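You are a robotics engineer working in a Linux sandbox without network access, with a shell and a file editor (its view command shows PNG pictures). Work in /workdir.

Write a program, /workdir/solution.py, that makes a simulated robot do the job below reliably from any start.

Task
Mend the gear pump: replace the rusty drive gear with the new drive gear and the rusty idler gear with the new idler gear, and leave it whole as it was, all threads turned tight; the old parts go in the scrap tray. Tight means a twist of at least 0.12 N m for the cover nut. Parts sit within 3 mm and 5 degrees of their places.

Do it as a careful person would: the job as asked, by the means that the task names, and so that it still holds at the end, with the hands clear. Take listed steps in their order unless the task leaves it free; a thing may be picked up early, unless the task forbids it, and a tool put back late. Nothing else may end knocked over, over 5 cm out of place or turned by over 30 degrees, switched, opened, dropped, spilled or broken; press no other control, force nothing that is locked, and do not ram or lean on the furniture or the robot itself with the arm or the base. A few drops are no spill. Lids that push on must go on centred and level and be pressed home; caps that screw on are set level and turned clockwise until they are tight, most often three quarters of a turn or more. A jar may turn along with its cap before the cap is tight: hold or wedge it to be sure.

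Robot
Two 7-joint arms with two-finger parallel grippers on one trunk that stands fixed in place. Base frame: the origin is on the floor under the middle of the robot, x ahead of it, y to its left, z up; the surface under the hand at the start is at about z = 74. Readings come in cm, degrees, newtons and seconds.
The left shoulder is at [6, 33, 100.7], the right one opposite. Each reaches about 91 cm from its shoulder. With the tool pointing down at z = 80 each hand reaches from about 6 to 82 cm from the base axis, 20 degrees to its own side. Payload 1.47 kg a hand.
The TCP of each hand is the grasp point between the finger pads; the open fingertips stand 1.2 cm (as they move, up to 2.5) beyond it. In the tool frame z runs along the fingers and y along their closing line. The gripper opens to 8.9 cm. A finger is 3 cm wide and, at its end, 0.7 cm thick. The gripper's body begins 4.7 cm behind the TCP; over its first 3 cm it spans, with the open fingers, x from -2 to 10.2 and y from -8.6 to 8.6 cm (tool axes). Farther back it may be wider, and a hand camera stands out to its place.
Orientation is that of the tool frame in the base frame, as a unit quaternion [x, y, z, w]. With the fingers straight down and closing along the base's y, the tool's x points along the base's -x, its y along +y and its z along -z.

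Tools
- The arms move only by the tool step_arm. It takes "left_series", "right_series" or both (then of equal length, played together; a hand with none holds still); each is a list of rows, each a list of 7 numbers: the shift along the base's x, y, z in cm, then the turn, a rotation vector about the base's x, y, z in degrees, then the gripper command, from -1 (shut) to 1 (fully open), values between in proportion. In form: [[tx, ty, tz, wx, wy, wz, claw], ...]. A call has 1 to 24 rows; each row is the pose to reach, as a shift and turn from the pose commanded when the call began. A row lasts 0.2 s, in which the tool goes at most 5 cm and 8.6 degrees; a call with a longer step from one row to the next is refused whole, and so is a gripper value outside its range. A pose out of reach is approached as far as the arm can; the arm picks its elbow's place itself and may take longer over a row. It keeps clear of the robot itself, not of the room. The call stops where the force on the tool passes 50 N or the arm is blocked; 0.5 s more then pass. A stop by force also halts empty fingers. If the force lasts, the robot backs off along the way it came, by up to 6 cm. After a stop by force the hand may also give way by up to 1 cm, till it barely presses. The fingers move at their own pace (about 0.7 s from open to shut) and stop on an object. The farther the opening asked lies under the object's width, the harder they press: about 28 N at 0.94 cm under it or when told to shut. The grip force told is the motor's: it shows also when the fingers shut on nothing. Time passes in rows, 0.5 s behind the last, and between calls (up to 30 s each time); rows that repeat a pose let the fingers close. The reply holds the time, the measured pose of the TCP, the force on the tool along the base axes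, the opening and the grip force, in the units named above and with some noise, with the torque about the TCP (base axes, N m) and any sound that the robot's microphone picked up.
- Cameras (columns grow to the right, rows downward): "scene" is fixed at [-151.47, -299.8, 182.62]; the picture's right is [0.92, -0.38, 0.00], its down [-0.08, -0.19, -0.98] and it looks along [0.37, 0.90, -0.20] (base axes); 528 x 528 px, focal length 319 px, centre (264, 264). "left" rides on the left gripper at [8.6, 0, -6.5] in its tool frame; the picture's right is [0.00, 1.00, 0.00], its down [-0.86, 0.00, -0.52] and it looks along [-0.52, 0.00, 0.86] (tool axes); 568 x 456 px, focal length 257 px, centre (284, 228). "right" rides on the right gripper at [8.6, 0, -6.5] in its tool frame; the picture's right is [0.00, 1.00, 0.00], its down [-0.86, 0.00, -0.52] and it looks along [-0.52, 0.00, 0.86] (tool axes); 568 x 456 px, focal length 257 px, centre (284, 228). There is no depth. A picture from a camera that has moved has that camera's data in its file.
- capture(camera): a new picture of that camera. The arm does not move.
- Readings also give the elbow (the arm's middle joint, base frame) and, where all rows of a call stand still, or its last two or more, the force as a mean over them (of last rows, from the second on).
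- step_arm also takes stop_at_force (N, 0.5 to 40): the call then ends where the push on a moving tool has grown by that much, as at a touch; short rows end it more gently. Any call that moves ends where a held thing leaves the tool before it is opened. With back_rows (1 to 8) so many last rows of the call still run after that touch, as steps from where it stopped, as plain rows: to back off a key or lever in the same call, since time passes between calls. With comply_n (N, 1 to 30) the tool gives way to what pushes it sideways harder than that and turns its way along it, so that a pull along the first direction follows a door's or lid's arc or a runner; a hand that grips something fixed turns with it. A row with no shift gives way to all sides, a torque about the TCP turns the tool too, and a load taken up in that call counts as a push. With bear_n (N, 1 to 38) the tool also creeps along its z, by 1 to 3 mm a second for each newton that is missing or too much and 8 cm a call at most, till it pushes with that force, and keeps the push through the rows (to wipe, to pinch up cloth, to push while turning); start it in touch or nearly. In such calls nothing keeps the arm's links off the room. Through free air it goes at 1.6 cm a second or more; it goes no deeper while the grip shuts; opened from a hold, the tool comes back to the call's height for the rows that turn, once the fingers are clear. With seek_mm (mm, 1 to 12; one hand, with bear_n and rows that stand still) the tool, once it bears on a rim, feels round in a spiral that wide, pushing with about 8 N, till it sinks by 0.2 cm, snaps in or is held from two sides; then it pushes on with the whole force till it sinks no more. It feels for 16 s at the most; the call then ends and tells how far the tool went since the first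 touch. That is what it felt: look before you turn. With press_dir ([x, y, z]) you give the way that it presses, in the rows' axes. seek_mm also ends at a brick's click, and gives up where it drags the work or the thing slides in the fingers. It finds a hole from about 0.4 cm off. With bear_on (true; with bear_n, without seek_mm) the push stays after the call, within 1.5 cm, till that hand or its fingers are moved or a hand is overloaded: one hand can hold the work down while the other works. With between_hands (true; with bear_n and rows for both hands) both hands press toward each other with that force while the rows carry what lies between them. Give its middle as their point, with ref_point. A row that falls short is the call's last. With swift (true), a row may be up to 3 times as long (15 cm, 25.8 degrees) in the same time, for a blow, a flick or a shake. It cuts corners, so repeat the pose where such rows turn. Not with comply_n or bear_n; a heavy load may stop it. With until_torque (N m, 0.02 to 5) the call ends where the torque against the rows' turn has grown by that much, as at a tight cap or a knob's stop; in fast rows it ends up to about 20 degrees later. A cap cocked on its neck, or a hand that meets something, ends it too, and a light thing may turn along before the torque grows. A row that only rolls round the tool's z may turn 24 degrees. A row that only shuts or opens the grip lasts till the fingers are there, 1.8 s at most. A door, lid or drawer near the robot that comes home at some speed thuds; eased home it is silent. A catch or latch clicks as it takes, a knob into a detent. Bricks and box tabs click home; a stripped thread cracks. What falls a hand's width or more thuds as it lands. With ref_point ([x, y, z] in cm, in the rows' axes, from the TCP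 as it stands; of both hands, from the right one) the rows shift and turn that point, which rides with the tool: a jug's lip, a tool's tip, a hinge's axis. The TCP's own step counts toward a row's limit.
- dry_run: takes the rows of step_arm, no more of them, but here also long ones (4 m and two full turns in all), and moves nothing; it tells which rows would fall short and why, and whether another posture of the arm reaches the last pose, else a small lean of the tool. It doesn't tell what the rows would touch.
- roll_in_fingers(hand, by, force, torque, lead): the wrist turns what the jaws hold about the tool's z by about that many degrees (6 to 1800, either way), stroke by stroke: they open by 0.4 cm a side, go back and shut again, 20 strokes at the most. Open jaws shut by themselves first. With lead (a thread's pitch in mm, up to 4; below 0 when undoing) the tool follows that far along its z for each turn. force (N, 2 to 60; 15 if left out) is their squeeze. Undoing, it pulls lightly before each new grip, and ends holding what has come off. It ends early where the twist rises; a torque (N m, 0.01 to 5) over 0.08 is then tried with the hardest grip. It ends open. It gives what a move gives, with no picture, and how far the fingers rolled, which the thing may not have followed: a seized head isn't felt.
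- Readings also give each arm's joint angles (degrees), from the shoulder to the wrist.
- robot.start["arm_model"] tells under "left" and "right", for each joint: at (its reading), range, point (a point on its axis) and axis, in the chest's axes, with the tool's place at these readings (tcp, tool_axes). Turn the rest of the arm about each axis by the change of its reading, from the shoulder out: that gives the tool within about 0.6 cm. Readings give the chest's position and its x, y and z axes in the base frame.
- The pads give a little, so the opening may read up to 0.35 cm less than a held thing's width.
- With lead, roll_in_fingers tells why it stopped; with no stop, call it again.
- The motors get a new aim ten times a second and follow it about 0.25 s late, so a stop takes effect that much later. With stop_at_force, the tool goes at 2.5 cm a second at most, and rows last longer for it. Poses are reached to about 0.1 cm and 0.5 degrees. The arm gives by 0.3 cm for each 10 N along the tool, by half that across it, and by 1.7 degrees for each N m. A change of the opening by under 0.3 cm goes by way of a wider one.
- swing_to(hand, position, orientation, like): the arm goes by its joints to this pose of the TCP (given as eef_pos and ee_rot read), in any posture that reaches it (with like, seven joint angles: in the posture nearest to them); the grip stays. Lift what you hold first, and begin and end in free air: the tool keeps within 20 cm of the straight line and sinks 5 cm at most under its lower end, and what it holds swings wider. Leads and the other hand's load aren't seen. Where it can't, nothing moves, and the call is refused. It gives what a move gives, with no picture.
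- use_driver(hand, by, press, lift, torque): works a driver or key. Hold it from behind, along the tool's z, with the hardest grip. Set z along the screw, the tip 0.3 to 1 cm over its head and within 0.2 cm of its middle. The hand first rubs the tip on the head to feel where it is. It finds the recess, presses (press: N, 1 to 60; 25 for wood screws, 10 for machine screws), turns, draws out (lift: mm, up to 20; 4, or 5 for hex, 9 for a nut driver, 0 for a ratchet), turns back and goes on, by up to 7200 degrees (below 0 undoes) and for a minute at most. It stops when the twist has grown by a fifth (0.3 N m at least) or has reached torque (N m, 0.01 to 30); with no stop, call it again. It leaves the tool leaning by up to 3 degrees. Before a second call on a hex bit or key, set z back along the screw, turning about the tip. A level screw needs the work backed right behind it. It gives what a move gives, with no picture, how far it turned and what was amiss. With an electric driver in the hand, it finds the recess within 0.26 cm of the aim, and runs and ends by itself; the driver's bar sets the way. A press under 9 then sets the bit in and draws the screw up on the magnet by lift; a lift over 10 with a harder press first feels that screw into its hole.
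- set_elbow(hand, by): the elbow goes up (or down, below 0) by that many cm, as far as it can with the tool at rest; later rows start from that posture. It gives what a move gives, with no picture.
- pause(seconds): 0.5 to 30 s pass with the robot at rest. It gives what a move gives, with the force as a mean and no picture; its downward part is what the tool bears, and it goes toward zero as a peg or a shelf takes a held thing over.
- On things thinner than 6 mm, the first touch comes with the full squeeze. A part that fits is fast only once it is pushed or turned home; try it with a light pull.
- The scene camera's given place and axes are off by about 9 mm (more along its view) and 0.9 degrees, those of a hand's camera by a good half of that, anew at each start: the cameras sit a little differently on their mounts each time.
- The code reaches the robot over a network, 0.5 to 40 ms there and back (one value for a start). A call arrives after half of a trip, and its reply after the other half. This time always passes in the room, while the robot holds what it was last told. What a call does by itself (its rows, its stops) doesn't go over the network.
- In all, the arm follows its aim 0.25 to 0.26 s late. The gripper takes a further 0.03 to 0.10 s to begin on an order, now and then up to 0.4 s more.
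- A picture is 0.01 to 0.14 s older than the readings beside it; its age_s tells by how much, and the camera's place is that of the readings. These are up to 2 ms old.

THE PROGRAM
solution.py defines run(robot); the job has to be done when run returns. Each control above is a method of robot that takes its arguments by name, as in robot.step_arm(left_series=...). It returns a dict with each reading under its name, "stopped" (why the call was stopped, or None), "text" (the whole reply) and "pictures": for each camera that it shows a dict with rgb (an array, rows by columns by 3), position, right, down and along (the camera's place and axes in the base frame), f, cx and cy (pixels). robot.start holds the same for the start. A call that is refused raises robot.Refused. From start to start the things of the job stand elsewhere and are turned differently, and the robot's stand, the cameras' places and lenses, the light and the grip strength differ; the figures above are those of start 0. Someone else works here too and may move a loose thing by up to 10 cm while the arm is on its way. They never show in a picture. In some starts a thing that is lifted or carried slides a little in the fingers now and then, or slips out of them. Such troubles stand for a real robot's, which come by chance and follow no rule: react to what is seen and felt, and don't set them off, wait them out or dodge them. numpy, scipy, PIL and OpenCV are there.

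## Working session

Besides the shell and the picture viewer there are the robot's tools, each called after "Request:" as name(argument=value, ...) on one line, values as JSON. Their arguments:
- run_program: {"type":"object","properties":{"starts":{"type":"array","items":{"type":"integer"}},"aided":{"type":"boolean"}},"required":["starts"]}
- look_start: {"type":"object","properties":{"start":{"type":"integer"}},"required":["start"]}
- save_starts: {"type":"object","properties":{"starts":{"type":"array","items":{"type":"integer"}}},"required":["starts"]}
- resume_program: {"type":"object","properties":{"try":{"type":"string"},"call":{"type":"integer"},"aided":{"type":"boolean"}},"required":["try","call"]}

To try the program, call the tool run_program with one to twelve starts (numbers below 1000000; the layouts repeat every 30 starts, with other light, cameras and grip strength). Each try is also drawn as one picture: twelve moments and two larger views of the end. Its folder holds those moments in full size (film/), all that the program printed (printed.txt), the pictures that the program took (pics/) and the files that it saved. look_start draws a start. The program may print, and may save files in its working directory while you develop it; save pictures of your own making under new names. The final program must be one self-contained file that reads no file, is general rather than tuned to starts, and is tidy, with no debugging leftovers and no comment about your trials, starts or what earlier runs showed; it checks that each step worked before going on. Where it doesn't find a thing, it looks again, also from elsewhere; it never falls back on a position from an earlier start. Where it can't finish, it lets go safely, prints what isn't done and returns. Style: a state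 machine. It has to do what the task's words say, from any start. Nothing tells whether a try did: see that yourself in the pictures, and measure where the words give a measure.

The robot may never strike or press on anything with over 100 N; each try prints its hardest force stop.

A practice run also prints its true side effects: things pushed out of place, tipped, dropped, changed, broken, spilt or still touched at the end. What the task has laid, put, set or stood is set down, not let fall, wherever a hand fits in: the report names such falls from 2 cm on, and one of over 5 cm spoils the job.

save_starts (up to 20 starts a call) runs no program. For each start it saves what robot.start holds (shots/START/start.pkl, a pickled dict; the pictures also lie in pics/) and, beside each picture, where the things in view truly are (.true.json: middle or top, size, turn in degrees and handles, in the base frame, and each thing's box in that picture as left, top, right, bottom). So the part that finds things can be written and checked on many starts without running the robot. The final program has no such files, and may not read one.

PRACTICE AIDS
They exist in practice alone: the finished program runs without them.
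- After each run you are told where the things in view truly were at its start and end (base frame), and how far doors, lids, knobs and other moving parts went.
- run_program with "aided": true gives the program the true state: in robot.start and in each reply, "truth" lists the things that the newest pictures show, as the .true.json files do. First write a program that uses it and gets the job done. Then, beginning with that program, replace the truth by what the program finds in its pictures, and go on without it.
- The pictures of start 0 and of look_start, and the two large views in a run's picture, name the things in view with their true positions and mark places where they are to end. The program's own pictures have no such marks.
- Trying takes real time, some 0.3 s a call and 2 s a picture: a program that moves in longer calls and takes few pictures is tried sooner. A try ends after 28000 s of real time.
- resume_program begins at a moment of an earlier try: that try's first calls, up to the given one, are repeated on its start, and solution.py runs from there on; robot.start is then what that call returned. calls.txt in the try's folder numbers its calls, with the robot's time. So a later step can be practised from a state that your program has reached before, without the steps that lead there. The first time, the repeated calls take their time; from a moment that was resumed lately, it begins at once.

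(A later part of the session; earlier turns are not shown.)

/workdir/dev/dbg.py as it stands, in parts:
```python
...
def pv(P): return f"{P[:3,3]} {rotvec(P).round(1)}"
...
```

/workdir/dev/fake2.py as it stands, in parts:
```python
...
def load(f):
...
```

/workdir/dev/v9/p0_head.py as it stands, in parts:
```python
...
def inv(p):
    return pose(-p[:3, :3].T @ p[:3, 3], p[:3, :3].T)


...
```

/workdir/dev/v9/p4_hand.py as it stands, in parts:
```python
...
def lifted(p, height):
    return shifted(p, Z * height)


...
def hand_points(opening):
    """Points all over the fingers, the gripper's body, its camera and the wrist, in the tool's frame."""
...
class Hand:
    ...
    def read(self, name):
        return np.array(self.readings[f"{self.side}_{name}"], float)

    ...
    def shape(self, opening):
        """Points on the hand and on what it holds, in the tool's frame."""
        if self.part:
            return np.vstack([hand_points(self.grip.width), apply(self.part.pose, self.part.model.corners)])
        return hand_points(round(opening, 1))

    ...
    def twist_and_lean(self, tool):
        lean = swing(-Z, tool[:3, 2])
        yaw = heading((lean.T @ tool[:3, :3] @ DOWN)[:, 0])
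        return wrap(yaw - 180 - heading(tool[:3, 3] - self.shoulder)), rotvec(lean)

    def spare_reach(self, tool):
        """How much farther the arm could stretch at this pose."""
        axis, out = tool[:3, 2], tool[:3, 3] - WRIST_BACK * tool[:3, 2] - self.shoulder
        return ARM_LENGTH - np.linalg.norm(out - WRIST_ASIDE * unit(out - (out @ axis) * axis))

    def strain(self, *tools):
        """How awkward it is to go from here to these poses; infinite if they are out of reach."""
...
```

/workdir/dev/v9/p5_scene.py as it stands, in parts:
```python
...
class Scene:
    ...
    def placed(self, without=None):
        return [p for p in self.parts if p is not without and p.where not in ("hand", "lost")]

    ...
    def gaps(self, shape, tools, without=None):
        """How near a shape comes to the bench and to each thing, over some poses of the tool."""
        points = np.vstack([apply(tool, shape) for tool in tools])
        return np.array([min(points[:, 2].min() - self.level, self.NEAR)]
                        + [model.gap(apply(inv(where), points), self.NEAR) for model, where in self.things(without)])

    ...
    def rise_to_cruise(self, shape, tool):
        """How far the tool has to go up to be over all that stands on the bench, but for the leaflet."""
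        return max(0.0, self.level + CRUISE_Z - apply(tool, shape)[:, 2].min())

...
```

```bash
cd /workdir/dev; cat > t87.py <<'E'
exec(open('/workdir/dev/fake2.py').read())
j,st=load('/workdir/runs/038_start127/s0328_mount.b64'); sc=j.scene; h=j.left; p=j.part
P=_bi.print
P(pv(p.pose),h.grip.pinch,pv(sc.pump))
tool=p.seat@inv(p.pose); shape=h.shape(None); body=hand_points(h.grip.clear)
hover=lifted(tool,sc.rise_to_cruise(shape,tool))
P('strain',h.strain(tool,hover),h.twist_and_lean(tool),h.spare_reach(tool),h.spare_reach(hover))
names=['bench','body']+list(sc.fixtures)+[q.name for q in sc.placed()]
for hh in (0.1,3,6): P(hh,dict(zip(names,sc.gaps(body,[lifted(tool,hh)]).round(2))))
P(dict(zip(names,sc.gaps(body,[hover]).round(2))))
for k,v in sc.fixtures.items(): P(k,pv(v))
E
python3 t87.py; grep -n "FIND_FIXTURE\|CALIBRATE" ../runs/038_start127/log.txt | cut -c1-200
```

```text
[0.28 0.   2.11] [127.2 127.2   0.1] [0.   0.   0.17] [56.01 -1.41 74.09] [ 0.  -0.  -0.1]
strain 1.218500459850827 (124.64721910158778, array([ 0.07, -0.  ,  0.  ])) 11.101097433583632 9.769332916458808
0.1 {'bench': np.float64(2.0), 'body': np.float64(0.41), 'leaflet': np.float64(-1.06), 'tray': np.float64(2.0), 'rack': np.float64(2.0), 'cover nut': np.float64(2.0), 'pump cover': np.float64(2.0), 'rusty drive gear': np.float64(2.0), 'rusty idler gear': np.float64(2.0), 'new drive gear': np.float64(1.72), 'new idler gear': np.float64(1.59)}
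3 {'bench': np.float64(2.0), 'body': np.float64(2.0), 'leaflet': np.float64(0.26), 'tray': np.float64(2.0), 'rack': np.float64(2.0), 'cover nut': np.float64(2.0), 'pump cover': np.float64(2.0), 'rusty drive gear': np.float64(2.0), 'rusty idler gear': np.float64(2.0), 'new drive gear': np.float64(2.0), 'new idler gear': np.float64(2.0)}
6 {'bench': np.float64(2.0), 'body': np.float64(2.0), 'leaflet': np.float64(1.62), 'tray': np.float64(2.0), 'rack': np.float64(2.0), 'cover nut': np.float64(2.0), 'pump cover': np.float64(2.0), 'rusty drive gear': np.float64(2.0), 'rusty idler gear': np.float64(2.0), 'new drive gear': np.float64(2.0), 'new idler gear': np.float64(2.0)}
{'bench': np.float64(2.0), 'body': np.float64(2.0), 'leaflet': np.float64(2.0), 'tray': np.float64(2.0), 'rack': np.float64(2.0), 'cover nut': np.float64(2.0), 'pump cover': np.float64(2.0), 'rusty drive gear': np.float64(2.0), 'rusty idler gear': np.float64(2.0), 'new drive gear': np.float64(2.0), 'new idler gear': np.float64(2.0)}
leaflet [ 68.22 -20.25  74.09] [ 17.1 -61.4  27.9]
tray [ 43.74 -27.24  74.05] [ 0.   0.  -3.2]
rack [ 62.94 -27.27  74.01] [-0.1 -0.  -0.1]
17:[ 22 t  30.2 r  42]   CALIBRATE [55.95 -1.42 74.04] [ 0. -0. -0.] score 0.71 mount [0.24 0.19 0.76] [ 0.3 -0.5  0.2] 4.2s
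29:[ 44 t  56.3 r  73]   CALIBRATE [56.01 -1.41 74.09] [ 0.  -0.  -0.1] score 0.70 mount [-0.2   0.48  0.29] [-0.5  0.2  0.2] 1.9s
31:[ 44 t  56.3 r  81]   FIND_FIXTURE leaflet [71.11 -7.18 74.09] [  3.5 -62.9   5.7] 0.54 7.7s
32:[ 44 t  56.3 r  88]   FIND_FIXTURE tray [ 43.35 -27.27  74.09] [ 0.  -0.  -2.6] 0.57 6.8s
33:[ 44 t  56.3 r  91]   FIND_FIXTURE rack [ 62.87 -27.27  74.09] [-0.  -0.  -0.2] 0.63 3.1s
```

```bash
cd /workdir/dev; ls; wc -l p*.py; cat p0_head.py; cat build.sh
```

```text
a1.py
a2.py
a3.py
ba.py
build.sh
cal.pkl
dbg.py
e1.py
e2.py
e3.py
e4.py
e5.py
e6.py
e7.py
e8.py
e9.py
ed.py
eps.pkl
fake.py
fake2.py
geo.py
k1.pkl
k18.pkl
k23.pkl
k27.pkl
k28.pkl
k37.pkl
k70.pkl
k8.pkl
layouts.pkl
lg.sh
lib0.py
mont.py
ortho.py
p0_head.py
p1_models.py
p2_vision.py
p3_find.py
p4_hand.py
p5_scene.py
p6_job.py
t1.py
t2.py
t3.py
t4.py
t40.py
t41.py
t42.py
t43.py
t44.py
t45.py
t46.py
t5.py
t50.py
t51.py
t52.py
t53.py
t6.py
t60.py
t61.py
t62.py
t63.py
t64.py
t65.py
t66.py
t67.py
t7.py
t70.py
t71.py
t72.py
t73.py
t74.py
t8.py
t80.py
t81.py
t82.py
t83.py
t84.py
t85.py
t86.py
t87.py
t9.py
tr.py
tv.py
v1
v2
v3
v4
v5
v6
v7
v8
v9
x1.py
x2.py
x3.py
x4.py
x5.py
x6.py
x7.py
xl.py
xs.py
    86 p0_head.py
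   222 p1_models.py
   223 p2_vision.py
   244 p3_find.py
   275 p4_hand.py
   251 p5_scene.py
   735 p6_job.py
  2036 total
"""Mend the gear pump: swap both rusty gears for the new ones and close it up again.

Lengths are in cm, angles in degrees, forces in newtons. A pose is a 4 x 4 matrix.
"""
from collections import namedtuple
from copy import copy
from functools import cached_property, lru_cache
from itertools import product

import cv2
import numpy as np
from scipy import ndimage
from scipy.optimize import least_squares
from scipy.spatial.distance import cdist
from scipy.spatial.transform import Rotation

# ------------------------------------------------------------------ geometry

X, Y, Z = np.eye(3)


def unit(v):
    v = np.asarray(v, float)
    return v / np.maximum(np.linalg.norm(v, axis=-1, keepdims=True), 1e-9)


def rot(vector):
    return Rotation.from_rotvec(vector, degrees=True).as_matrix()


def rotvec(matrix):
    return Rotation.from_matrix(matrix[:3, :3]).as_rotvec(degrees=True)


def pose(place=(0, 0, 0), turn=np.eye(3)):
    out = np.eye(4)
    out[:3, :3], out[:3, 3] = turn, place
    return out


def inv(p):
    return pose(-p[:3, :3].T @ p[:3, 3], p[:3, :3].T)


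def apply(p, points):
    return np.asarray(points, float) @ p[:3, :3].T + p[:3, 3]


def shifted(p, by):
    return pose(p[:3, 3] + by, p[:3, :3])


def nudged(p, step):
    """Shift and turn a pose about its own origin, along the axes of its parent frame."""
    return pose(p[:3, 3] + step[:3], rot(step[3:6]) @ p[:3, :3])


def spun(p, angle):
    """Turn a pose about its own z axis."""
    return p @ pose(turn=rot(Z * angle))


def heading(v):
    return float(np.degrees(np.arctan2(v[1], v[0])))


def compass(angle):
    return np.array([np.cos(np.radians(angle)), np.sin(np.radians(angle)), 0.0])


def angle_between(a, b):
    return float(np.degrees(np.arccos(np.clip(unit(a) @ unit(b), -1, 1))))


def wrap(angle, period=360.0):
    return (angle + period / 2) % period - period / 2


def flat_distance(a, b):
    return float(np.hypot(a[0] - b[0], a[1] - b[1]))


def swing(a, b):
    """The smallest rotation that takes direction a to direction b."""
    return rot(unit(np.cross(a, b)) * angle_between(a, b))

#!/bin/bash
# usage: build.sh [final|dev] [state.b64] [extra.py]
cd /workdir/dev
cat p0_head.py p1_models.py p2_vision.py p3_find.py p4_hand.py p5_scene.py p6_job.py > ../solution.py
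if [ "$1" != final ]; then cat dbg.py >> ../solution.py
  [ -n "$2" ] && [ "$2" != - ] && echo "BLOB='$(for f in ${2//,/ }; do cat ../runs/$f.b64; echo -n ' '; done)'" >> ../solution.py
  [ -n "$3" ] && cat $3 >> ../solution.py
fi
cd /tmp && python3 -c "exec(compile(open('/workdir/solution.py').read(),'s','exec'))" && echo built
```

```bash
cd /workdir/dev; sed -n 1,420p p6_job.py
```

```text
# -------------------------------------------------------- the state machine

TIGHT = 0.12
FIRST_TOUCH = {"drive": 2.9, "idler": 2.9, "plate": 4.6, "cover": 3.8, "nut": 1.4}
THREAD_START = 0.95


class Repair:
    """Each state is a method that does one step, checks it and returns the next state."""
    SEEN = 0.35
    PATIENCE = 14

    def __init__(self, robot):
        self.robot, self.scene = robot, Scene()
        readings = dict(robot.start)
        self.hands = self.left, self.right = [Hand(robot, side, readings) for side in ("left", "right")]
        self.views = [View(readings["pictures"][hand.side], hand.mount, hand.opening) for hand in self.hands]
        self.jobs, self.skipped, self.setbacks = None, [], 0
        self.dice = np.random.default_rng(0)

    def run(self, state):
        while state:
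            try:
                state = state()
            except Exception as trouble:
                print(f"In {state.__name__}: {trouble}")
                self.setbacks += 1
                state = self.recover if self.setbacks <= self.PATIENCE else self.finish

    @property
    def part(self):
        return self.jobs[0][0]

    @property
    def goal(self):
        return self.jobs[0][1]

    @property
    def holder(self):
        return next((hand for hand in self.hands if hand.part), None)

    def other(self, hand):
        return self.right if hand is self.left else self.left

    # -- getting about

    def go(self, hand, goal, then=()):
        """Travel to a pose by the lowest clear way; returns whether there is one."""
        scene, shape = self.scene, hand.shape(FULL_OPENING)
        needed = scene.gaps(shape, [hand.aim, goal]).clip(None, 1.8) - 0.2
        near = flat_distance(hand.aim[:3, 3], goal[:3, 3]) < 3 and np.linalg.norm(rotvec(goal @ inv(hand.aim))) < 10
        routes = [[]] if near else []
        for extra, pull in ((0, 0), (0, 6), (4, 0), (2, 12), (9, 3), (7, 12), (16, 16)):
            tops = [lifted(p, scene.rise_to_cruise(shape, p)) for p in (hand.aim, goal)]
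            overs = [shifted(p, Z * extra + pull * unit((hand.shoulder - p[:3, 3]) * (1, 1, 0))) for p in tops]
            routes.append([tops[0], *overs, tops[1]])
            if pull > 10 and hand.spare_reach(tops[0]) < 1:
                routes.append([*overs, tops[1]])
        for route in routes:
            stations = [hand.aim, *route, goal]
            stations = [b for a, b in zip(stations, stations[1:]) if not np.allclose(a, b)] or [goal]
            poses = hand.path(hand.aim, *stations)
            if (scene.gaps(shape, poses) >= needed).all() and hand.can_follow(poses + hand.path(goal, *then)):
                hand.asked = hand.asked if hand.part else FULL_OPENING
                hand.move(*stations)
                hand.raise_elbow()
                return True
        return False

    def approach(self, options):
        """Take the cheapest of some (cost, hand, hover pose, final pose, note) that can be reached.

        After repeated setbacks the choice is shuffled. The hand ends at the hover pose; returns it and the note.
        """
        shuffle = 0.7 * np.clip(self.setbacks - 1, 0, 7)
        options = sorted((o for o in options if np.isfinite(o[0])), key=lambda o: o[0] + shuffle * self.dice.random())
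        for fresh in (False, True):
            for hand in dict.fromkeys(o[1] for o in options):
                self.park(self.other(hand))
                if fresh:
                    self.park(hand, afresh=True)
                for _, _, hover, final, note in [o for o in options if o[1] is hand][:8]:
                    if self.go(hand, hover, then=[final]):
                        return hand, note
        raise NoWay("no hand has a clear way there")

    def park(self, hand, afresh=False):
        """Take a hand out of the other's way, and sort out its posture if that has gone askew."""
        goal = hand.posed(np.array([42.0, 48.0 * hand.sign, self.scene.level + 31]), 0)
        high = hand.aim[2, 3] > goal[2, 3]
        if not hand.parked and not (afresh and high) and not self.go(hand, goal):
            hand.move(lifted(hand.aim, max(0.0, goal[2, 3] - hand.aim[2, 3])))
            afresh = True
        if afresh or abs(hand.read("joint angles")[2]) > 45:
            hand.untangle(goal)
        hand.parked = True

    def withdraw(self, hand):
        """Go straight up, away from whatever the fingers have been at. A load that is stuck stays behind."""
        rise = min(7.0, self.scene.rise_to_cruise(hand.shape(hand.asked), hand.aim))
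        top = lifted(hand.aim, rise)
        if rise > 0.1 and hand.part and hand.feel(top, 15, pace=0.5):
            hand.release("lost")
        if rise > 0.1 and not hand.part:
            hand.move(top)

    def nearest_hand(self, spot):
        return min(self.hands, key=lambda h: flat_distance(spot, h.shoulder) - 12 * (h is self.left) + 5 * h.parked)

    # -- looking

    def peer(self, hand, target, distance, count):
        """Pictures of a point from different sides."""
        views, shape = [], hand.shape(FULL_OPENING)
        tools = [backed(hand.posed(target, twist, leaning(target - hand.shoulder, lean)), distance + farther)
                 for twist in range(-135, 136, 30) for lean in (0, 15, 30) for farther in (0, 6)]
        costs = [self.scene.crowding(shape, [tool]) + np.linalg.norm(tool[:3, 3] - target) / 2 for tool in tools]
        for _ in range(count):
            sides = [view.camera[:3, 3] - target for view in views]
            apart = [min([40] + [angle_between((t @ CAMERA)[:3, 3] - target, side) for side in sides]) for t in tools]
            self.approach([(cost + hand.strain(tool) - angle / 5, hand, tool, tool, None)
                           for cost, tool, angle in zip(costs, tools, apart)])
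            views.append(hand.look())
        return views

    def overview(self, hand, x, y, twist=-140):
        """A picture from high over a point of the bench; the usual twist looks away from the robot."""
        tools = [hand.posed(np.array([x - back, y, self.scene.level + 28]), twist * hand.sign) for back in (0, 5, 10)]
        self.approach([(20 * k, hand, tool, tool, None) for k, tool in enumerate(tools)])
        return hand.look()

    def sweep(self):
        """Pictures of the whole bench, from places that differ from one try to the next."""
        shift = 3.0 * (self.setbacks % 3)
        return [self.overview(hand, x + shift, y * hand.sign, twist)
                for hand in self.hands for x, y, twist in ((42, 25, -140), (42, 0, -140), (46, 12, 0))]

    def confirm(self, part, place, score):
        if score < part.least_agreement:
            part.where = "lost"
            raise Trouble(f"the {part.name} is not where it was")
        part.pose = place

    def sight(self, hand, part):
        """Check in a new picture that a loose part is where it is thought to be, and note just how it lies."""
        views, others = [hand.look()], self.scene.things(without=part)
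        starts = [part.pose] + search(part.model, views, part.spins(part.pose), 1.2, 0.1, 1.5, others)[:2]
        self.confirm(part, *best_fit(part.model, views, starts, LEVEL, others))

    def fit_on_seat(self, views, part, near):
        starts = [lifted(place, height) for height in (0, -0.4, 0.4) for place in part.spins(near)]
        return best_fit(part.model, views, starts, SEATED, self.scene.things(without=part))

    def sight_fitted(self, hand, part):
        """Check in a new picture that a part is in line with its seat; returns how high over it."""
        self.confirm(part, *self.fit_on_seat([hand.look()], part, part.pose))
        part.pose = pose(part.seat[:3, 3] + Z * max(0.0, part.height), rot(Z * heading(part.pose[:3, 0])))
        return part.height

    def load_has_slid(self, hand):
        """Check in a new picture whether the held part has slid down or tilted between the pads."""
        view, part = hand.look(), hand.part
        pinch, closing = pose(apply(part.pose, hand.grip.pinch)), view.tool[:3, 1]
        level = unit(np.cross(closing, Z))
        pitched = [view.tool @ pinch @ pose(turn=rot(Y * a)) @ inv(pinch) @ part.pose for a in range(-28, 29, 7)]
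        rough = search(part.model, [view], pitched, 1.5, 0.12, 1.5, plane=(np.cross(closing, level), 0.1 * level))
        spin = 0.5 + 6 * np.abs(part.pose[:3, 2]) * part.is_gear
        starts = [part.pose] + [inv(view.tool) @ p for p in rough[:3]]
        place, score = best_fit(part.model, [view], starts, (0.1, 0.05, 0.1, spin[0], 3.0, spin[2]), held=True)
        ends = [Z * z for z in (part.model.corners[:, 2].min(), 0)] if part.is_gear else part.model.corners
        slid = score >= self.SEEN and np.linalg.norm(apply(place, ends) - apply(part.pose, ends), axis=1).max() > 0.33
        if slid:
            part.pose = place
        return slid

    def track(self, name, views):
        """Fit a loose fixture where it stood and where it may have been shifted to; returns the better fit."""
        old = self.scene.fixtures[name]
        same = fit(MODELS[name], views, old, LEVEL, (4, 3, 2, 2))
        shifted_to = home_in(MODELS[name], views, [nudged(old, np.r_[0, 0, 0, Z * a]) for a in range(-27, 28, 9)], 12)
        return shifted_to if shifted_to[1] > same[1] + 0.05 else same

    def tray_has_moved(self, hand):
        """Check in the hand's last picture where the tray stands; if that is in doubt, look with a free hand."""
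        scene, old = self.scene, self.scene.fixtures["tray"]
        tray, score = self.track("tray", [hand.view])
        if score < self.SEEN or flat_distance(tray[:3, 3], old[:3, 3]) > 1.0:
            views = self.peer(self.other(hand) if hand.part else hand, old[:3, 3], 22, 2)
            tray, score = find_fixture("tray", views, old[:3, 3], 16)
            if score < 0.25:
                raise Trouble("the scrap tray is not to be seen")
        return scene.move_fixture("tray", tray)

    def candidates(self, views, part, spot, radius):
        """The (kind, pose, agreement) of what looks most like the part on each surface near a spot."""
        scene, others = self.scene, self.scene.things()
        for height in scene.floors(spot, radius) if self.jobs else [0.0]:
            if part.is_gear:
                yield find_gear(views, spot + Z * height, radius, others)
            elif part.kind == "nut":
                yield part.kind, *find_nut(views, spot + Z * height, radius, others)
            elif height == 0:
                yield part.kind, *find_flat(part.model, views, spot, radius + 8, others)
        if self.jobs and scene.over_pump(spot, radius):
            for height in (0, 0.7, 1.4) if part.kind == "nut" else (0,):
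                yield part.kind, *self.fit_on_seat(views, part, lifted(part.seat, height))
            if part.kind != "nut":
                yield part.kind, *find_cocked(part.model, views, [spun(part.seat, a) for a in (-10, 0, 10)], others)

    def examine(self, spot, radius, wanted):
        """Look closely round a spot on the bench; returns whether one of the wanted parts is there."""
        scene = self.scene
        height = 7 if self.jobs and scene.over_pump(spot) else 4
        try:
            views = self.peer(self.nearest_hand(spot), spot + Z * height, 9 + radius, 3)
        except NoWay:
            return False
        self.views += views
        for name, reach in (("tray", 22), ("leaflet", 26)) if self.jobs else ():
            if flat_distance(spot, scene.fixtures[name][:3, 3]) < reach:
                place, score = self.track(name, views)
                if score > 0.42:
                    scene.move_fixture(name, place)
        for _ in range(3):
            part = self.identify(views, wanted[0], spot, radius)
            if part is None or part in wanted:
                return part is not None
            views = [view.apart_from([(part.model, part.pose)]) for view in views]
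        return False

    def identify(self, views, sought, spot, radius):
        """Which of the parts that are like the sought one shows best near a spot, if any. Notes where it lies."""
        scene = self.scene
        for kind, place, score in sorted(self.candidates(views, sought, spot, radius), key=lambda c: -c[2]):
            least = 0.45 if scene.over_pump(place[:3, 3]) else sought.least_agreement
            if score < least - 0.03 * min(sought.missed, 2):
                continue
            for part in scene.placed():
                if (np.abs((place - part.pose)[:3, 3]) < (0.7, 0.7, 0.4)).all():
                    return part
            adrift = ("lost", "loose", "tray") if sought.is_gear and self.jobs else ("lost",)
            parts = [p for p in scene.parts
                     if p.kind == kind and p.where in adrift and (not self.jobs or colour_fits(views, p, place))]
            if parts and (sought.is_flat or scene.could_rest(parts[0], place)):
                part = parts[0]
                if kind == "cover":
                    place = right_way_round(views, place)
                elif kind == "plate":
                    place = spun(place, 180 * (place[:3, 0] @ part.pose[:3, 0] < 0))
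                part.pose = place
                part.where = scene.whereabouts(part)
                return part
        return None

    def clues(self, part):
        """Spots where a lost part may be, with radii; each is worked out only when those before have failed."""
        scene = self.scene
        last = np.r_[part.pose[:2, 3], scene.level]

        def suspects(views):
            if part.is_flat:
                spots = [spot_flat(part.model, views, last, 35, scene.things())[:3, 3]]
            else:
                spots = strangers(views, scene.things(), scene.level, scene.inland)[:6]
            spots = sorted(filter(self.within_reach, spots), key=lambda spot: flat_distance(spot, last))
            return [(spot, 2.5) for spot in spots]

        yield last, 4.0
        yield from suspects(self.views[-3:])[:3]
        yield from sorted(((p[:3, 3], 8.0) for p in (scene.pump, scene.fixtures["tray"])),
                          key=lambda clue: flat_distance(clue[0], last))
        yield from suspects(self.sweep())
        yield from ((apply(scene.fixtures["rack"], Y * y), 7.0) for y in (7, -7))

    def within_reach(self, spot):
        return min(flat_distance(spot, hand.shoulder) for hand in self.hands) < 78

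    # -- states: finding things

    def find_pump(self):
        scene = self.scene
        found = [f for view in self.views for f in find_pump(view, scene.level)]
        for hand in self.hands:
            self.park(hand, afresh=True)
        if max([0] + [score for _, score in found]) < 0.62 or self.setbacks:
            self.views = self.sweep()
            found = [f for view in self.views for f in find_pump(view, scene.level)]
        if not found:
            raise Trouble("the pump is not to be seen")
        scene.set_pump(max(found, key=lambda f: f[1])[0])
        return self.calibrate

    def calibrate(self):
        """Work out how each camera sits, and where exactly the pump stands."""
        scene = self.scene
        for hand in (self.right, self.left):
            x, y, _ = middle = scene.pump[:3, 3]
            wide = self.overview(hand, x - 6, y + 16 * hand.sign)
            views = self.peer(hand, middle + Z * 7, 12, 4) + [wide]
            pump, score = calibrate(views, scene.pump)
            if score < 0.5:
                raise Trouble(f"the {hand.side} camera's pictures don't agree with the pump")
            hand.mount.known = True
            scene.set_pump(pump)
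            self.views = [wide] + self.views + views[:-1]
        return self.survey

    def survey(self):
        """Find the tray, the rack, the leaflet, the free bench and the new gears."""
        scene = self.scene
        if self.setbacks:
            self.views = self.sweep() + self.views[:4]
        scene.fixtures.clear()
        for name, offset in (("leaflet", 22 * X), ("tray", -5 * Y), ("rack", -5 * Y)):
            rest = [view.apart_from(scene.things()) for view in self.views[:6 if self.setbacks else 4]]
            scene.fixtures[name], score = find_fixture(name, rest, scene.pump[:3, 3] + offset, 36)
            if score < 0.4 - 0.03 * min(self.setbacks, 5):
                raise Trouble(f"the {name} is not to be seen")
        scene.bare = bare_bench(self.views, scene.level)
        scene.inland = inland(scene.bare)
        spots = list(filter(self.within_reach, strangers(self.views, scene.things(), scene.level, scene.inland)))[:6]
        for spot in sorted(spots[:2], key=lambda s: self.nearest_hand(s).parked) + spots[2:]:
            wanted = [gear for gear in scene.new if gear.where == "lost"]
            if wanted and all(flat_distance(spot, g.pose[:3, 3]) > 4 for g in scene.new if g not in wanted):
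                self.examine(spot, 2.5, wanted)
        for gear in scene.new:
            gear.missed = min(2, gear.missed + (gear.where == "lost"))
        if any(gear.where == "lost" for gear in scene.new):
            raise Trouble("a new gear is not to be seen")
        for name in ("tray", "rack"):
            scene.fixtures[name], _ = fit(MODELS[name], self.views, scene.fixtures[name], LEVEL, (3, 2, 2))
        self.jobs = ([(part, "bench") for part in (*scene.nuts, scene.cover, scene.plate)]
                     + [(gear, "tray") for gear in scene.rusty]
                     + [(part, "pump") for part in (*scene.new, scene.plate, scene.cover, *scene.nuts)])
        self.setbacks = 0
        return self.choose

    def hunt(self):
        """Find a part that has been moved or dropped: first round its last place, then all over the bench."""
        part, self.views = self.part, []
        if any(self.examine(spot, radius, [part]) for spot, radius in self.clues(part)):
            part.missed = min(part.missed, 2)
            return self.choose
        part.missed += 1
        if self.goal == "tray" and part.missed > 1:
            self.skipped.append(self.jobs.pop(0))
            return self.choose
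        raise Trouble(f"the {part.name} is not to be seen")

    # -- states: the work

    def choose(self):
        """Decide the next step from where the part in question is, and where it has to go."""
        while self.jobs and self.part.where == self.goal:
            self.jobs.pop(0)
            self.setbacks = 0
        if not self.jobs or self.setbacks > self.PATIENCE or self.part.missed > 4:
            return self.finish
        part, hand = self.part, self.holder
        if part.where == "lost":
            return self.hunt
        if part.kind == "nut" and part.where in ("pump", "stud"):
            return self.tighten if self.goal == "pump" else self.unscrew
        if not hand:
            return self.pick_up
        hand.deliveries += 1
        if hand.deliveries > 5:
            return self.let_go
        if part.is_flat and not hand.grip.mounts:
            return self.hand_over
        if self.goal == "tray" and hand.deliveries <= 3:
            return self.scrap
        if self.goal == "pump" and hand.deliveries <= 2 and hand.grip.mounts and hand.serves(part.seat):
            return self.mount
        return self.set_aside

    def grip_cost(self, hand, grip, tool):
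        """How awkward a grip is with the tool at this pose; infinite if it can't be had."""
        tools = [tool, lifted(tool, 2.5), lifted(tool, 5.5)]
        strain = hand.strain(*tools) if tool[2, 2] < -0.4 else np.inf
        return strain + grip.cost + self.scene.crowding(hand_points(grip.clear), tools) if strain < np.inf else strain

    def reach_for(self, part, hands, bias):
        """Bring the best hand over a part; returns the hand and its grip."""
        options = []
        for hand, lying, grip in product(hands, part.guises(part.pose), grips(part.kind)):
            tool = lying @ grip.tool
            cost = self.grip_cost(hand, grip, tool)
            if np.isfinite(cost):
                options.append((cost + bias(hand, grip, tool), hand, lifted(tool, 5.5), tool, (grip, lying)))
        hand, (grip, part.pose) = self.approach(options)
        return hand, grip

    def close_in(self, hand, tool, opening):
        """Go down to a grip from over it, ready to stop at a touch."""
        hand.asked = opening
        hand.move(lifted(tool, 4.5))
        if hand.feel(tool, 6, pace=0.45) and hand.tool[2, 3] > tool[2, 3] + 0.35:
            raise Trouble("the fingers met something on their way down")

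    def tip_up(self, hand):
        """Raise a lying gear with its foot kept down, so that its weight doesn't turn it in the fingers."""
        gear = hand.part
        lying = hand.aim @ gear.pose
        angle, axis = angle_between(lying[:3, 2], Z) - 25, unit(np.cross(lying[:3, 2], Z))
        spot = np.r_[lying[:2, 3], apply(lying, gear.model.corners)[:, 2].min() + 0.1]
        tools = [resting(gear.model, rot(axis * angle * f) @ lying[:3, :3], spot) @ inv(gear.pose)
                 for f in shares(angle / 5)]
        if angle > 10 and self.scene.gaps(hand_points(hand.grip.width), tools).min() > 0 and hand.can_follow(tools):
            hand.send(tools, stop_at_force=8)

    def pick_up(self):
        scene, part = self.scene, self.part

        def detour(hand, grip, tool):
            regrip = self.goal == "pump" and not (grip.mounts and hand.serves(part.seat))
            return np.inf if part.fumbled(tool) else 7 * regrip + 2.5 * (hand is self.right)

        for _ in range(3):
```

```bash
cd /workdir/dev; sed -n 420,735p p6_job.py
```

```text
        for _ in range(3):
            try:
                hand, grip = self.reach_for(part, self.hands, detour)
            except NoWay:
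                if part.where == "pump":
                    raise
                return self.drag
            planned = part.pose @ grip.tool
            if part.where != "pump":
                self.sight(hand, part)
            tool = part.pose @ grip.tool
            if np.linalg.norm((tool - planned)[:3, 3]) < 0.5 and angle_between(tool[:3, 2], planned[:3, 2]) < 7:
                break
        lift = 5.0 if scene.over_pump(part.pose[:3, 3]) else 1.0
        try:
            self.close_in(hand, tool, grip.clear)
            hand.take(part, grip, part.pose)
        except Trouble:
            if part.where != "pump":
                part.fumbles.append(tool)
                part.where = "lost"
            raise
        if part.is_gear and grip.mounts:
            self.tip_up(hand)
        if hand.feel(lifted(hand.aim, lift), 15, pace=0.5):
            raise Trouble(f"the {part.name} does not lift")
        return self.choose

    def drag(self):
        """Draw a part that no grip can get at into the open, under the shut fingertips."""
        scene, part, shape = self.scene, self.part, hand_points(0.0)
        corners = apply(part.pose, part.model.corners)
        top = np.r_[part.middle[:2], max(c[2] for c in corners if flat_distance(c, part.middle) < 3.6)]
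        part.where, part.fumbles, options = "lost", [], []
        for (cost, way), hand, twist in product(scene.drags(part), self.hands, range(-135, 136, 30)):
            cost += 2 * max(0.0, flat_distance(top + way, hand.shoulder) - 64)
            for lean in (np.zeros(3), leaning(-way, 20), leaning(top - hand.shoulder, 30)):
                tool = backed(hand.posed(top + Z * 0.4, twist, lean), fingertip(0.0))
                tools = [tool, shifted(tool, way), lifted(tool, 6.5)]
                strain = hand.strain(*tools)
                if np.isfinite(strain):
                    options.append((cost + strain + scene.crowding(shape, tools), hand, tools[2], tool, (tool, way)))
        hand, (tool, part.dragged) = self.approach(options)
        hand.set_fingers(0.0)
        if hand.feel(lifted(tool, 1.0), 5, pace=0.5) or hand.feel(lifted(tool, -1.5), 3, pace=0.25):
            hand.slide(part.dragged, 7)
            part.pose = shifted(part.pose, (hand.tool - tool)[:3, 3] * (1, 1, 0))
        self.withdraw(hand)
        raise Trouble(f"the {part.name} was out of the fingers' reach, and has been dragged")

    def carry_over(self, hand, places):
        """Bring the held part over the best of the (cost, pose) that places() offers; returns that pose."""
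        scene = self.scene
        for _ in range(3):
            shape, body, options = hand.shape(None), hand_points(hand.grip.clear), []
            for cost, place in places():
                tool = place @ inv(hand.part.pose)
                hover = lifted(tool, scene.rise_to_cruise(shape, tool))
                cost += hand.strain(tool, hover)
                if np.isfinite(cost):
                    fingers_first = np.clip(scene.level + 0.15 - apply(tool, body)[:, 2].min(), 0.1, 0.9)
                    cost += scene.crowding(body, [lifted(tool, h) for h in (fingers_first, 3, 6)] + [hover])
                    options.append((cost, hand, hover, tool, place))
            _, place = self.approach(options)
            if not self.load_has_slid(hand):
                break
        return place

    def put_down(self, hand, place, where):
        """Lower the held part from right over a place until it rests there, and let go."""
        part = hand.part
        tool = place @ inv(part.pose)
        touched = hand.feel(lifted(tool, 1.5), 5, pace=0.5) or hand.feel(lifted(tool, -2.5), 3, pace=0.25)
        off = abs(hand.tool[2, 3] - tool[2, 3])
        if not touched or off > 0.8 + 1.4 * (hand.deliveries - 1):
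            self.scene.bare[np.linalg.norm(bench_grid(place[2, 3]) - place[:3, 3], axis=2) < 5] = 0
            raise Trouble(f"the {part.name} did not come to rest where it should")
        hand.release(where if off < 0.8 else "lost")
        part.pose = lifted(part.pose, place[2, 3] - part.pose[2, 3])
        self.withdraw(hand)

    def set_aside(self):
        """Set the held part down on bare bench within the left hand's reach, as upright as the grip allows."""
        scene, hand, part = self.scene, self.holder, self.part
        tilts = {0: 0.0} if part.is_flat else {0: 0.0, 90: 6.0} if part.is_gear else {0: 0.0, 26: 3.0, 90: 6.0}

        def next_grip(place):
            ways = [(grip, place @ grip.tool) for grip in grips(part.kind) if grip.mounts or not part.is_gear]
            return min(12, *(self.grip_cost(self.left, *way) for way in sorted(ways, key=lambda w: w[1][2, 2])[:2]))

        def places():
            for tilt, penalty in tilts.items():
                for turn in part.turns(tilt):
                    for cost, place in scene.free_places(part, turn, (hand.shoulder, self.left.shoulder)):
                        yield cost + penalty + (next_grip(place) if tilt == 90 else 0), place

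        place = self.carry_over(hand, places)
        self.put_down(hand, place, "bench" if self.goal == "bench" and place[2, 2] > 0.99 else "lost")
        if self.goal != "bench":
            self.setbacks += 1
        return self.choose

    def let_go(self):
        """As a last resort, lower the held part just as it hangs until it rests, on bare bench if there is a way."""
        scene, hand, part = self.scene, self.holder, self.part
        for _, place in scene.free_places(part, (hand.aim @ part.pose)[:3, :3], [hand.shoulder]):
            if self.go(hand, lifted(place @ inv(part.pose), CRUISE_Z)):
                break
        hand.feel(lifted(hand.aim, scene.level - hand.aim[2, 3]), 4, pace=0.5)
        hand.release("lost")
        self.withdraw(hand)
        return self.choose

    def meetings(self, giver, taker):
        """The ways for the hands to meet in the air between them, as options for the one that holds the cover."""
        cover, by_end = giver.part, giver.grip.width == COVER_H
        for x, yaw, pitch in product((38, 45), range(0, 360, 20), (-135, -45, 45, 135)):
            place = pose((x, 0, self.scene.level + 21), rot(Z * yaw) @ rot(X * pitch))
            giving = place @ inv(cover.pose)
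            for grip in [g for g in grips("cover") if g.mounts] if by_end else END_GRIPS:
                taking = place @ grip.tool
                cost = grip.cost + giver.strain(giving) + taker.strain(taking, backed(taking, 8))
                if np.isfinite(cost) and giver.sign * giving[1, 2] < -0.4 and taker.sign * taking[1, 2] < -0.4:
                    apart = cdist(apply(giving, hand_points(giver.grip.width)), apply(taking, hand_points(grip.clear)))
                    if apart.min() > 2.5:
                        yield cost + self.scene.crowding(giver.shape(None), [giving]), giver, giving, giving, grip

    def hand_over(self):
        """Right the upturned cover in two passes: the other hand takes it by an end, and gives it back top up."""
        giver, cover = self.holder, self.part
        taker = self.other(giver)
        _, grip = self.approach(list(self.meetings(giver, taker)))
        self.load_has_slid(giver)
        lying = giver.tool @ cover.pose
        tool = lying @ grip.tool
        if not self.go(taker, backed(tool, 8), then=[tool]):
            raise NoWay("the hands can't meet")
        try:
            taker.asked = grip.clear
            taker.move(backed(tool, 4.5))
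            if taker.feel(tool, 6, pace=0.45):
                raise Trouble("the fingers met something on their way in")
            taker.take(cover, grip, lying)
            giver.part = None
            giver.set_fingers(giver.grip.clear)
        finally:
            empty = giver if taker.part else taker
            empty.move(backed(empty.aim, 8))
        if grip.mounts:
            cover.pose = inv(taker.tool) @ right_way_round([taker.look()], taker.tool @ cover.pose)
        return self.choose

    def scrap(self):
        """Lay the held gear down in the tray."""
        scene, hand, gear = self.scene, self.holder, self.part

        def places():
            return [(cost + max(0, 66 - tilt) / 8, place) for tilt in (48, 58, 66, 90)
                    for turn in gear.turns(tilt) for cost, place in scene.tray_places(gear, turn)]

        place = self.carry_over(hand, places)
        if self.tray_has_moved(hand) or hand.parked:
            place = self.carry_over(hand, places)
        self.put_down(hand, place, "tray")
        hand.look()
        if self.tray_has_moved(hand):
            gear.where = "lost"
        return self.choose

    def lower_home(self, hand, tool):
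        """Lower the held part until the tool is at this pose, feeling for the way in; returns whether it got there."""
        part = hand.part
        home = THREAD_START + 0.25 if part.kind == "nut" else 0.4
        if hand.feel(lifted(tool, FIRST_TOUCH[part.kind] + 0.8), 5, pace=0.5):
            return False
        for _ in range(5):
            height = hand.tool[2, 3] - tool[2, 3]
            if height > home and not hand.feel(lifted(hand.aim, home - 1.2 - height), 4):
                return False
            if hand.tool[2, 3] - tool[2, 3] > home:
                hand.seek(6 if part.is_flat else 8)
            elif part.kind != "nut" or hand.feel(lifted(hand.aim, 0.9), 4, pace=0.15):
                return True
        return False

    def mount(self):
        """Fit the held part into or onto the pump."""
        scene, hand, part = self.scene, self.holder, self.part
        seat = self.carry_over(hand, lambda: [(0.0, seat) for seat in scene.seats(part)])
        if not self.lower_home(hand, seat @ inv(part.pose)):
            raise Trouble(f"the {part.name} does not go home")
        if part.kind == "nut":
            hand.release("stud")
            part.pose = pose(seat[:3, 3] + Z * THREAD_START, rot(Z * heading(part.pose[:3, 0])))
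            return self.choose
        hand.release("pump")
        part.pose = seat
        self.withdraw(hand)
        if self.sight_fitted(hand, part) > 0.35:
            part.where = "lost"
            raise Trouble(f"the {part.name} is not down on its seat")
        part.pose[2, 3] = seat[2, 3]
        return self.choose

    def grip_nut(self, way):
        """Shut the left hand's fingers on a nut on its stud, for turning it up (1) or down (-1)."""
        nut = self.part
        for hand in self.hands:
            self.withdraw(hand)

        def wound_back(hand, _, tool):
            return way * hand.twist_and_lean(tool)[0] / 20 if tool[2, 2] < -0.99 else np.inf

        hand, grip = self.reach_for(nut, [self.left], wound_back)
        self.sight_fitted(hand, nut)
        self.close_in(hand, nut.pose @ grip.tool, grip.clear)
        self.regrip(hand, nut, grip, hand.twist_and_lean(hand.aim)[0])
        return hand, grip

    def stroke(self, hand, nut, to_twist, pace=ROW_ROLL, pull=0.0, **options):
        """Turn the gripped nut along its thread until the wrist has this twist; returns whether that was stopped."""
        start, angle = hand.aim, to_twist - hand.twist_and_lean(hand.aim)[0]
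        rise = max(PITCH * angle / 360, -nut.height)
        poses = [lifted(spun(start, -angle * f), rise * f) for f in shares(abs(angle) / pace)]
        poses += [lifted(poses[-1], pull)] * (3 if pull else 0)
        stopped = any(hand.send(poses[k:k + 24], **options) for k in range(0, len(poses), 24))
        turned = hand.twist_and_lean(hand.aim)[0] - to_twist + angle
        nut.pose = lifted(spun(nut.pose, turned), rise * turned / angle)
        return stopped

    def regrip(self, hand, nut, grip, twist):
        """Open, roll by whole faces of the nut to about this twist, and shut again."""
        rise = nut.pose[2, 3] + grip.tool[2, 3] - hand.aim[2, 3]
        angle = 60 * round((twist - hand.twist_and_lean(hand.aim)[0]) / 60)
        poses = [lifted(spun(hand.aim, -angle * f), rise * f) for f in (0, *shares(abs(angle) / ROW_ROLL))]
        hand.send(poses + poses[-1:], [grip.clear] * len(poses) + [0.0])
        if abs(hand.opening - grip.width) > 0.35:
            nut.where = "lost"
            raise Trouble("the fingers missed the nut")

    def unscrew(self):
        """Turn the nut up its stud until a light pull takes it off. At the thread's very start it is first run on."""
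        nut = self.part
        hand, grip = self.grip_nut(1)
        nut.where = "stud"
        for _ in range(4 if nut.height > THREAD_START - 0.2 else 0):
            self.regrip(hand, nut, grip, TWIST_LIMIT)
            self.stroke(hand, nut, -TWIST_LIMIT)
        while nut.height < THREAD_START + 0.3:
            if self.stroke(hand, nut, TWIST_LIMIT, pull=0.25):
                raise Trouble("the nut does not turn")
            if hand.force[2] > -1.5:
                top = hand.aim
                if not hand.feel(lifted(top, 1.2), 5):
                    hand.take(nut, grip, hand.tool @ inv(grip.tool))
                    return self.choose
                hand.move(top)
            self.regrip(hand, nut, grip, -TWIST_LIMIT)
        raise Trouble("the nut does not come off")

    def tighten(self):
        """Run the nut down until it bites, then draw it up in small steps to twice the twist that is asked."""
        nut = self.part
        hand, grip = self.grip_nut(-1)
        for _ in range(14):
            if self.stroke(hand, nut, -TWIST_LIMIT, 8 if nut.height < 0.2 else ROW_ROLL, until_torque=0.15):
                break
            self.regrip(hand, nut, grip, TWIST_LIMIT)
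        else:
            raise Trouble("the nut does not get tight")
        twists = [0.0]
        while np.mean(twists[-2:]) < 2 * TIGHT and len(twists) < 14:
            hand.send([spun(hand.aim, 2.5)])
            nut.pose = spun(nut.pose, -2.5)
            twists.append(hand.read("wrist_torque")[2])
        hand.set_fingers(grip.clear)
        self.withdraw(hand)
        if self.sight_fitted(hand, nut) > 0.25 or np.mean(twists[-2:]) < 2 * TIGHT:
            raise Trouble("the nut is not tight on the cover")
        nut.where = "pump"
        return self.choose

    # -- states: trouble and the end

    def recover(self):
        """Get the hands clear, then go on from what is known."""
        for hand in self.hands:
            if not hand.parked:
                if not hand.part and hand.asked < 1:
                    hand.set_fingers(3.2)
                self.withdraw(hand)
        if self.jobs is not None:
            return self.choose
        return self.survey if self.left.mount.known else self.find_pump

    def finish(self):
        """Leave nothing in the hands, take them clear of the work and tell how things stand."""
        undone = self.skipped + (self.jobs or [])
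        steps = [self.recover, lambda: self.holder and self.set_aside(), lambda: self.holder and self.let_go(),
                 lambda: self.park(self.left), lambda: self.park(self.right)]
        for step in steps:
            try:
                step()
            except Exception as trouble:
                print(f"In finish: {trouble}")
        if self.jobs is None:
            print("Not done: the things of the job were not all found, so the pump is as it was.")
        elif undone:
            print("Not done: " + "; ".join(f"{part.name} to the {goal}" for part, goal in undone) + ".")
        else:
            print("The pump is mended.")


def run(robot):
    repair = Repair(robot)
    repair.run(repair.find_pump)
```

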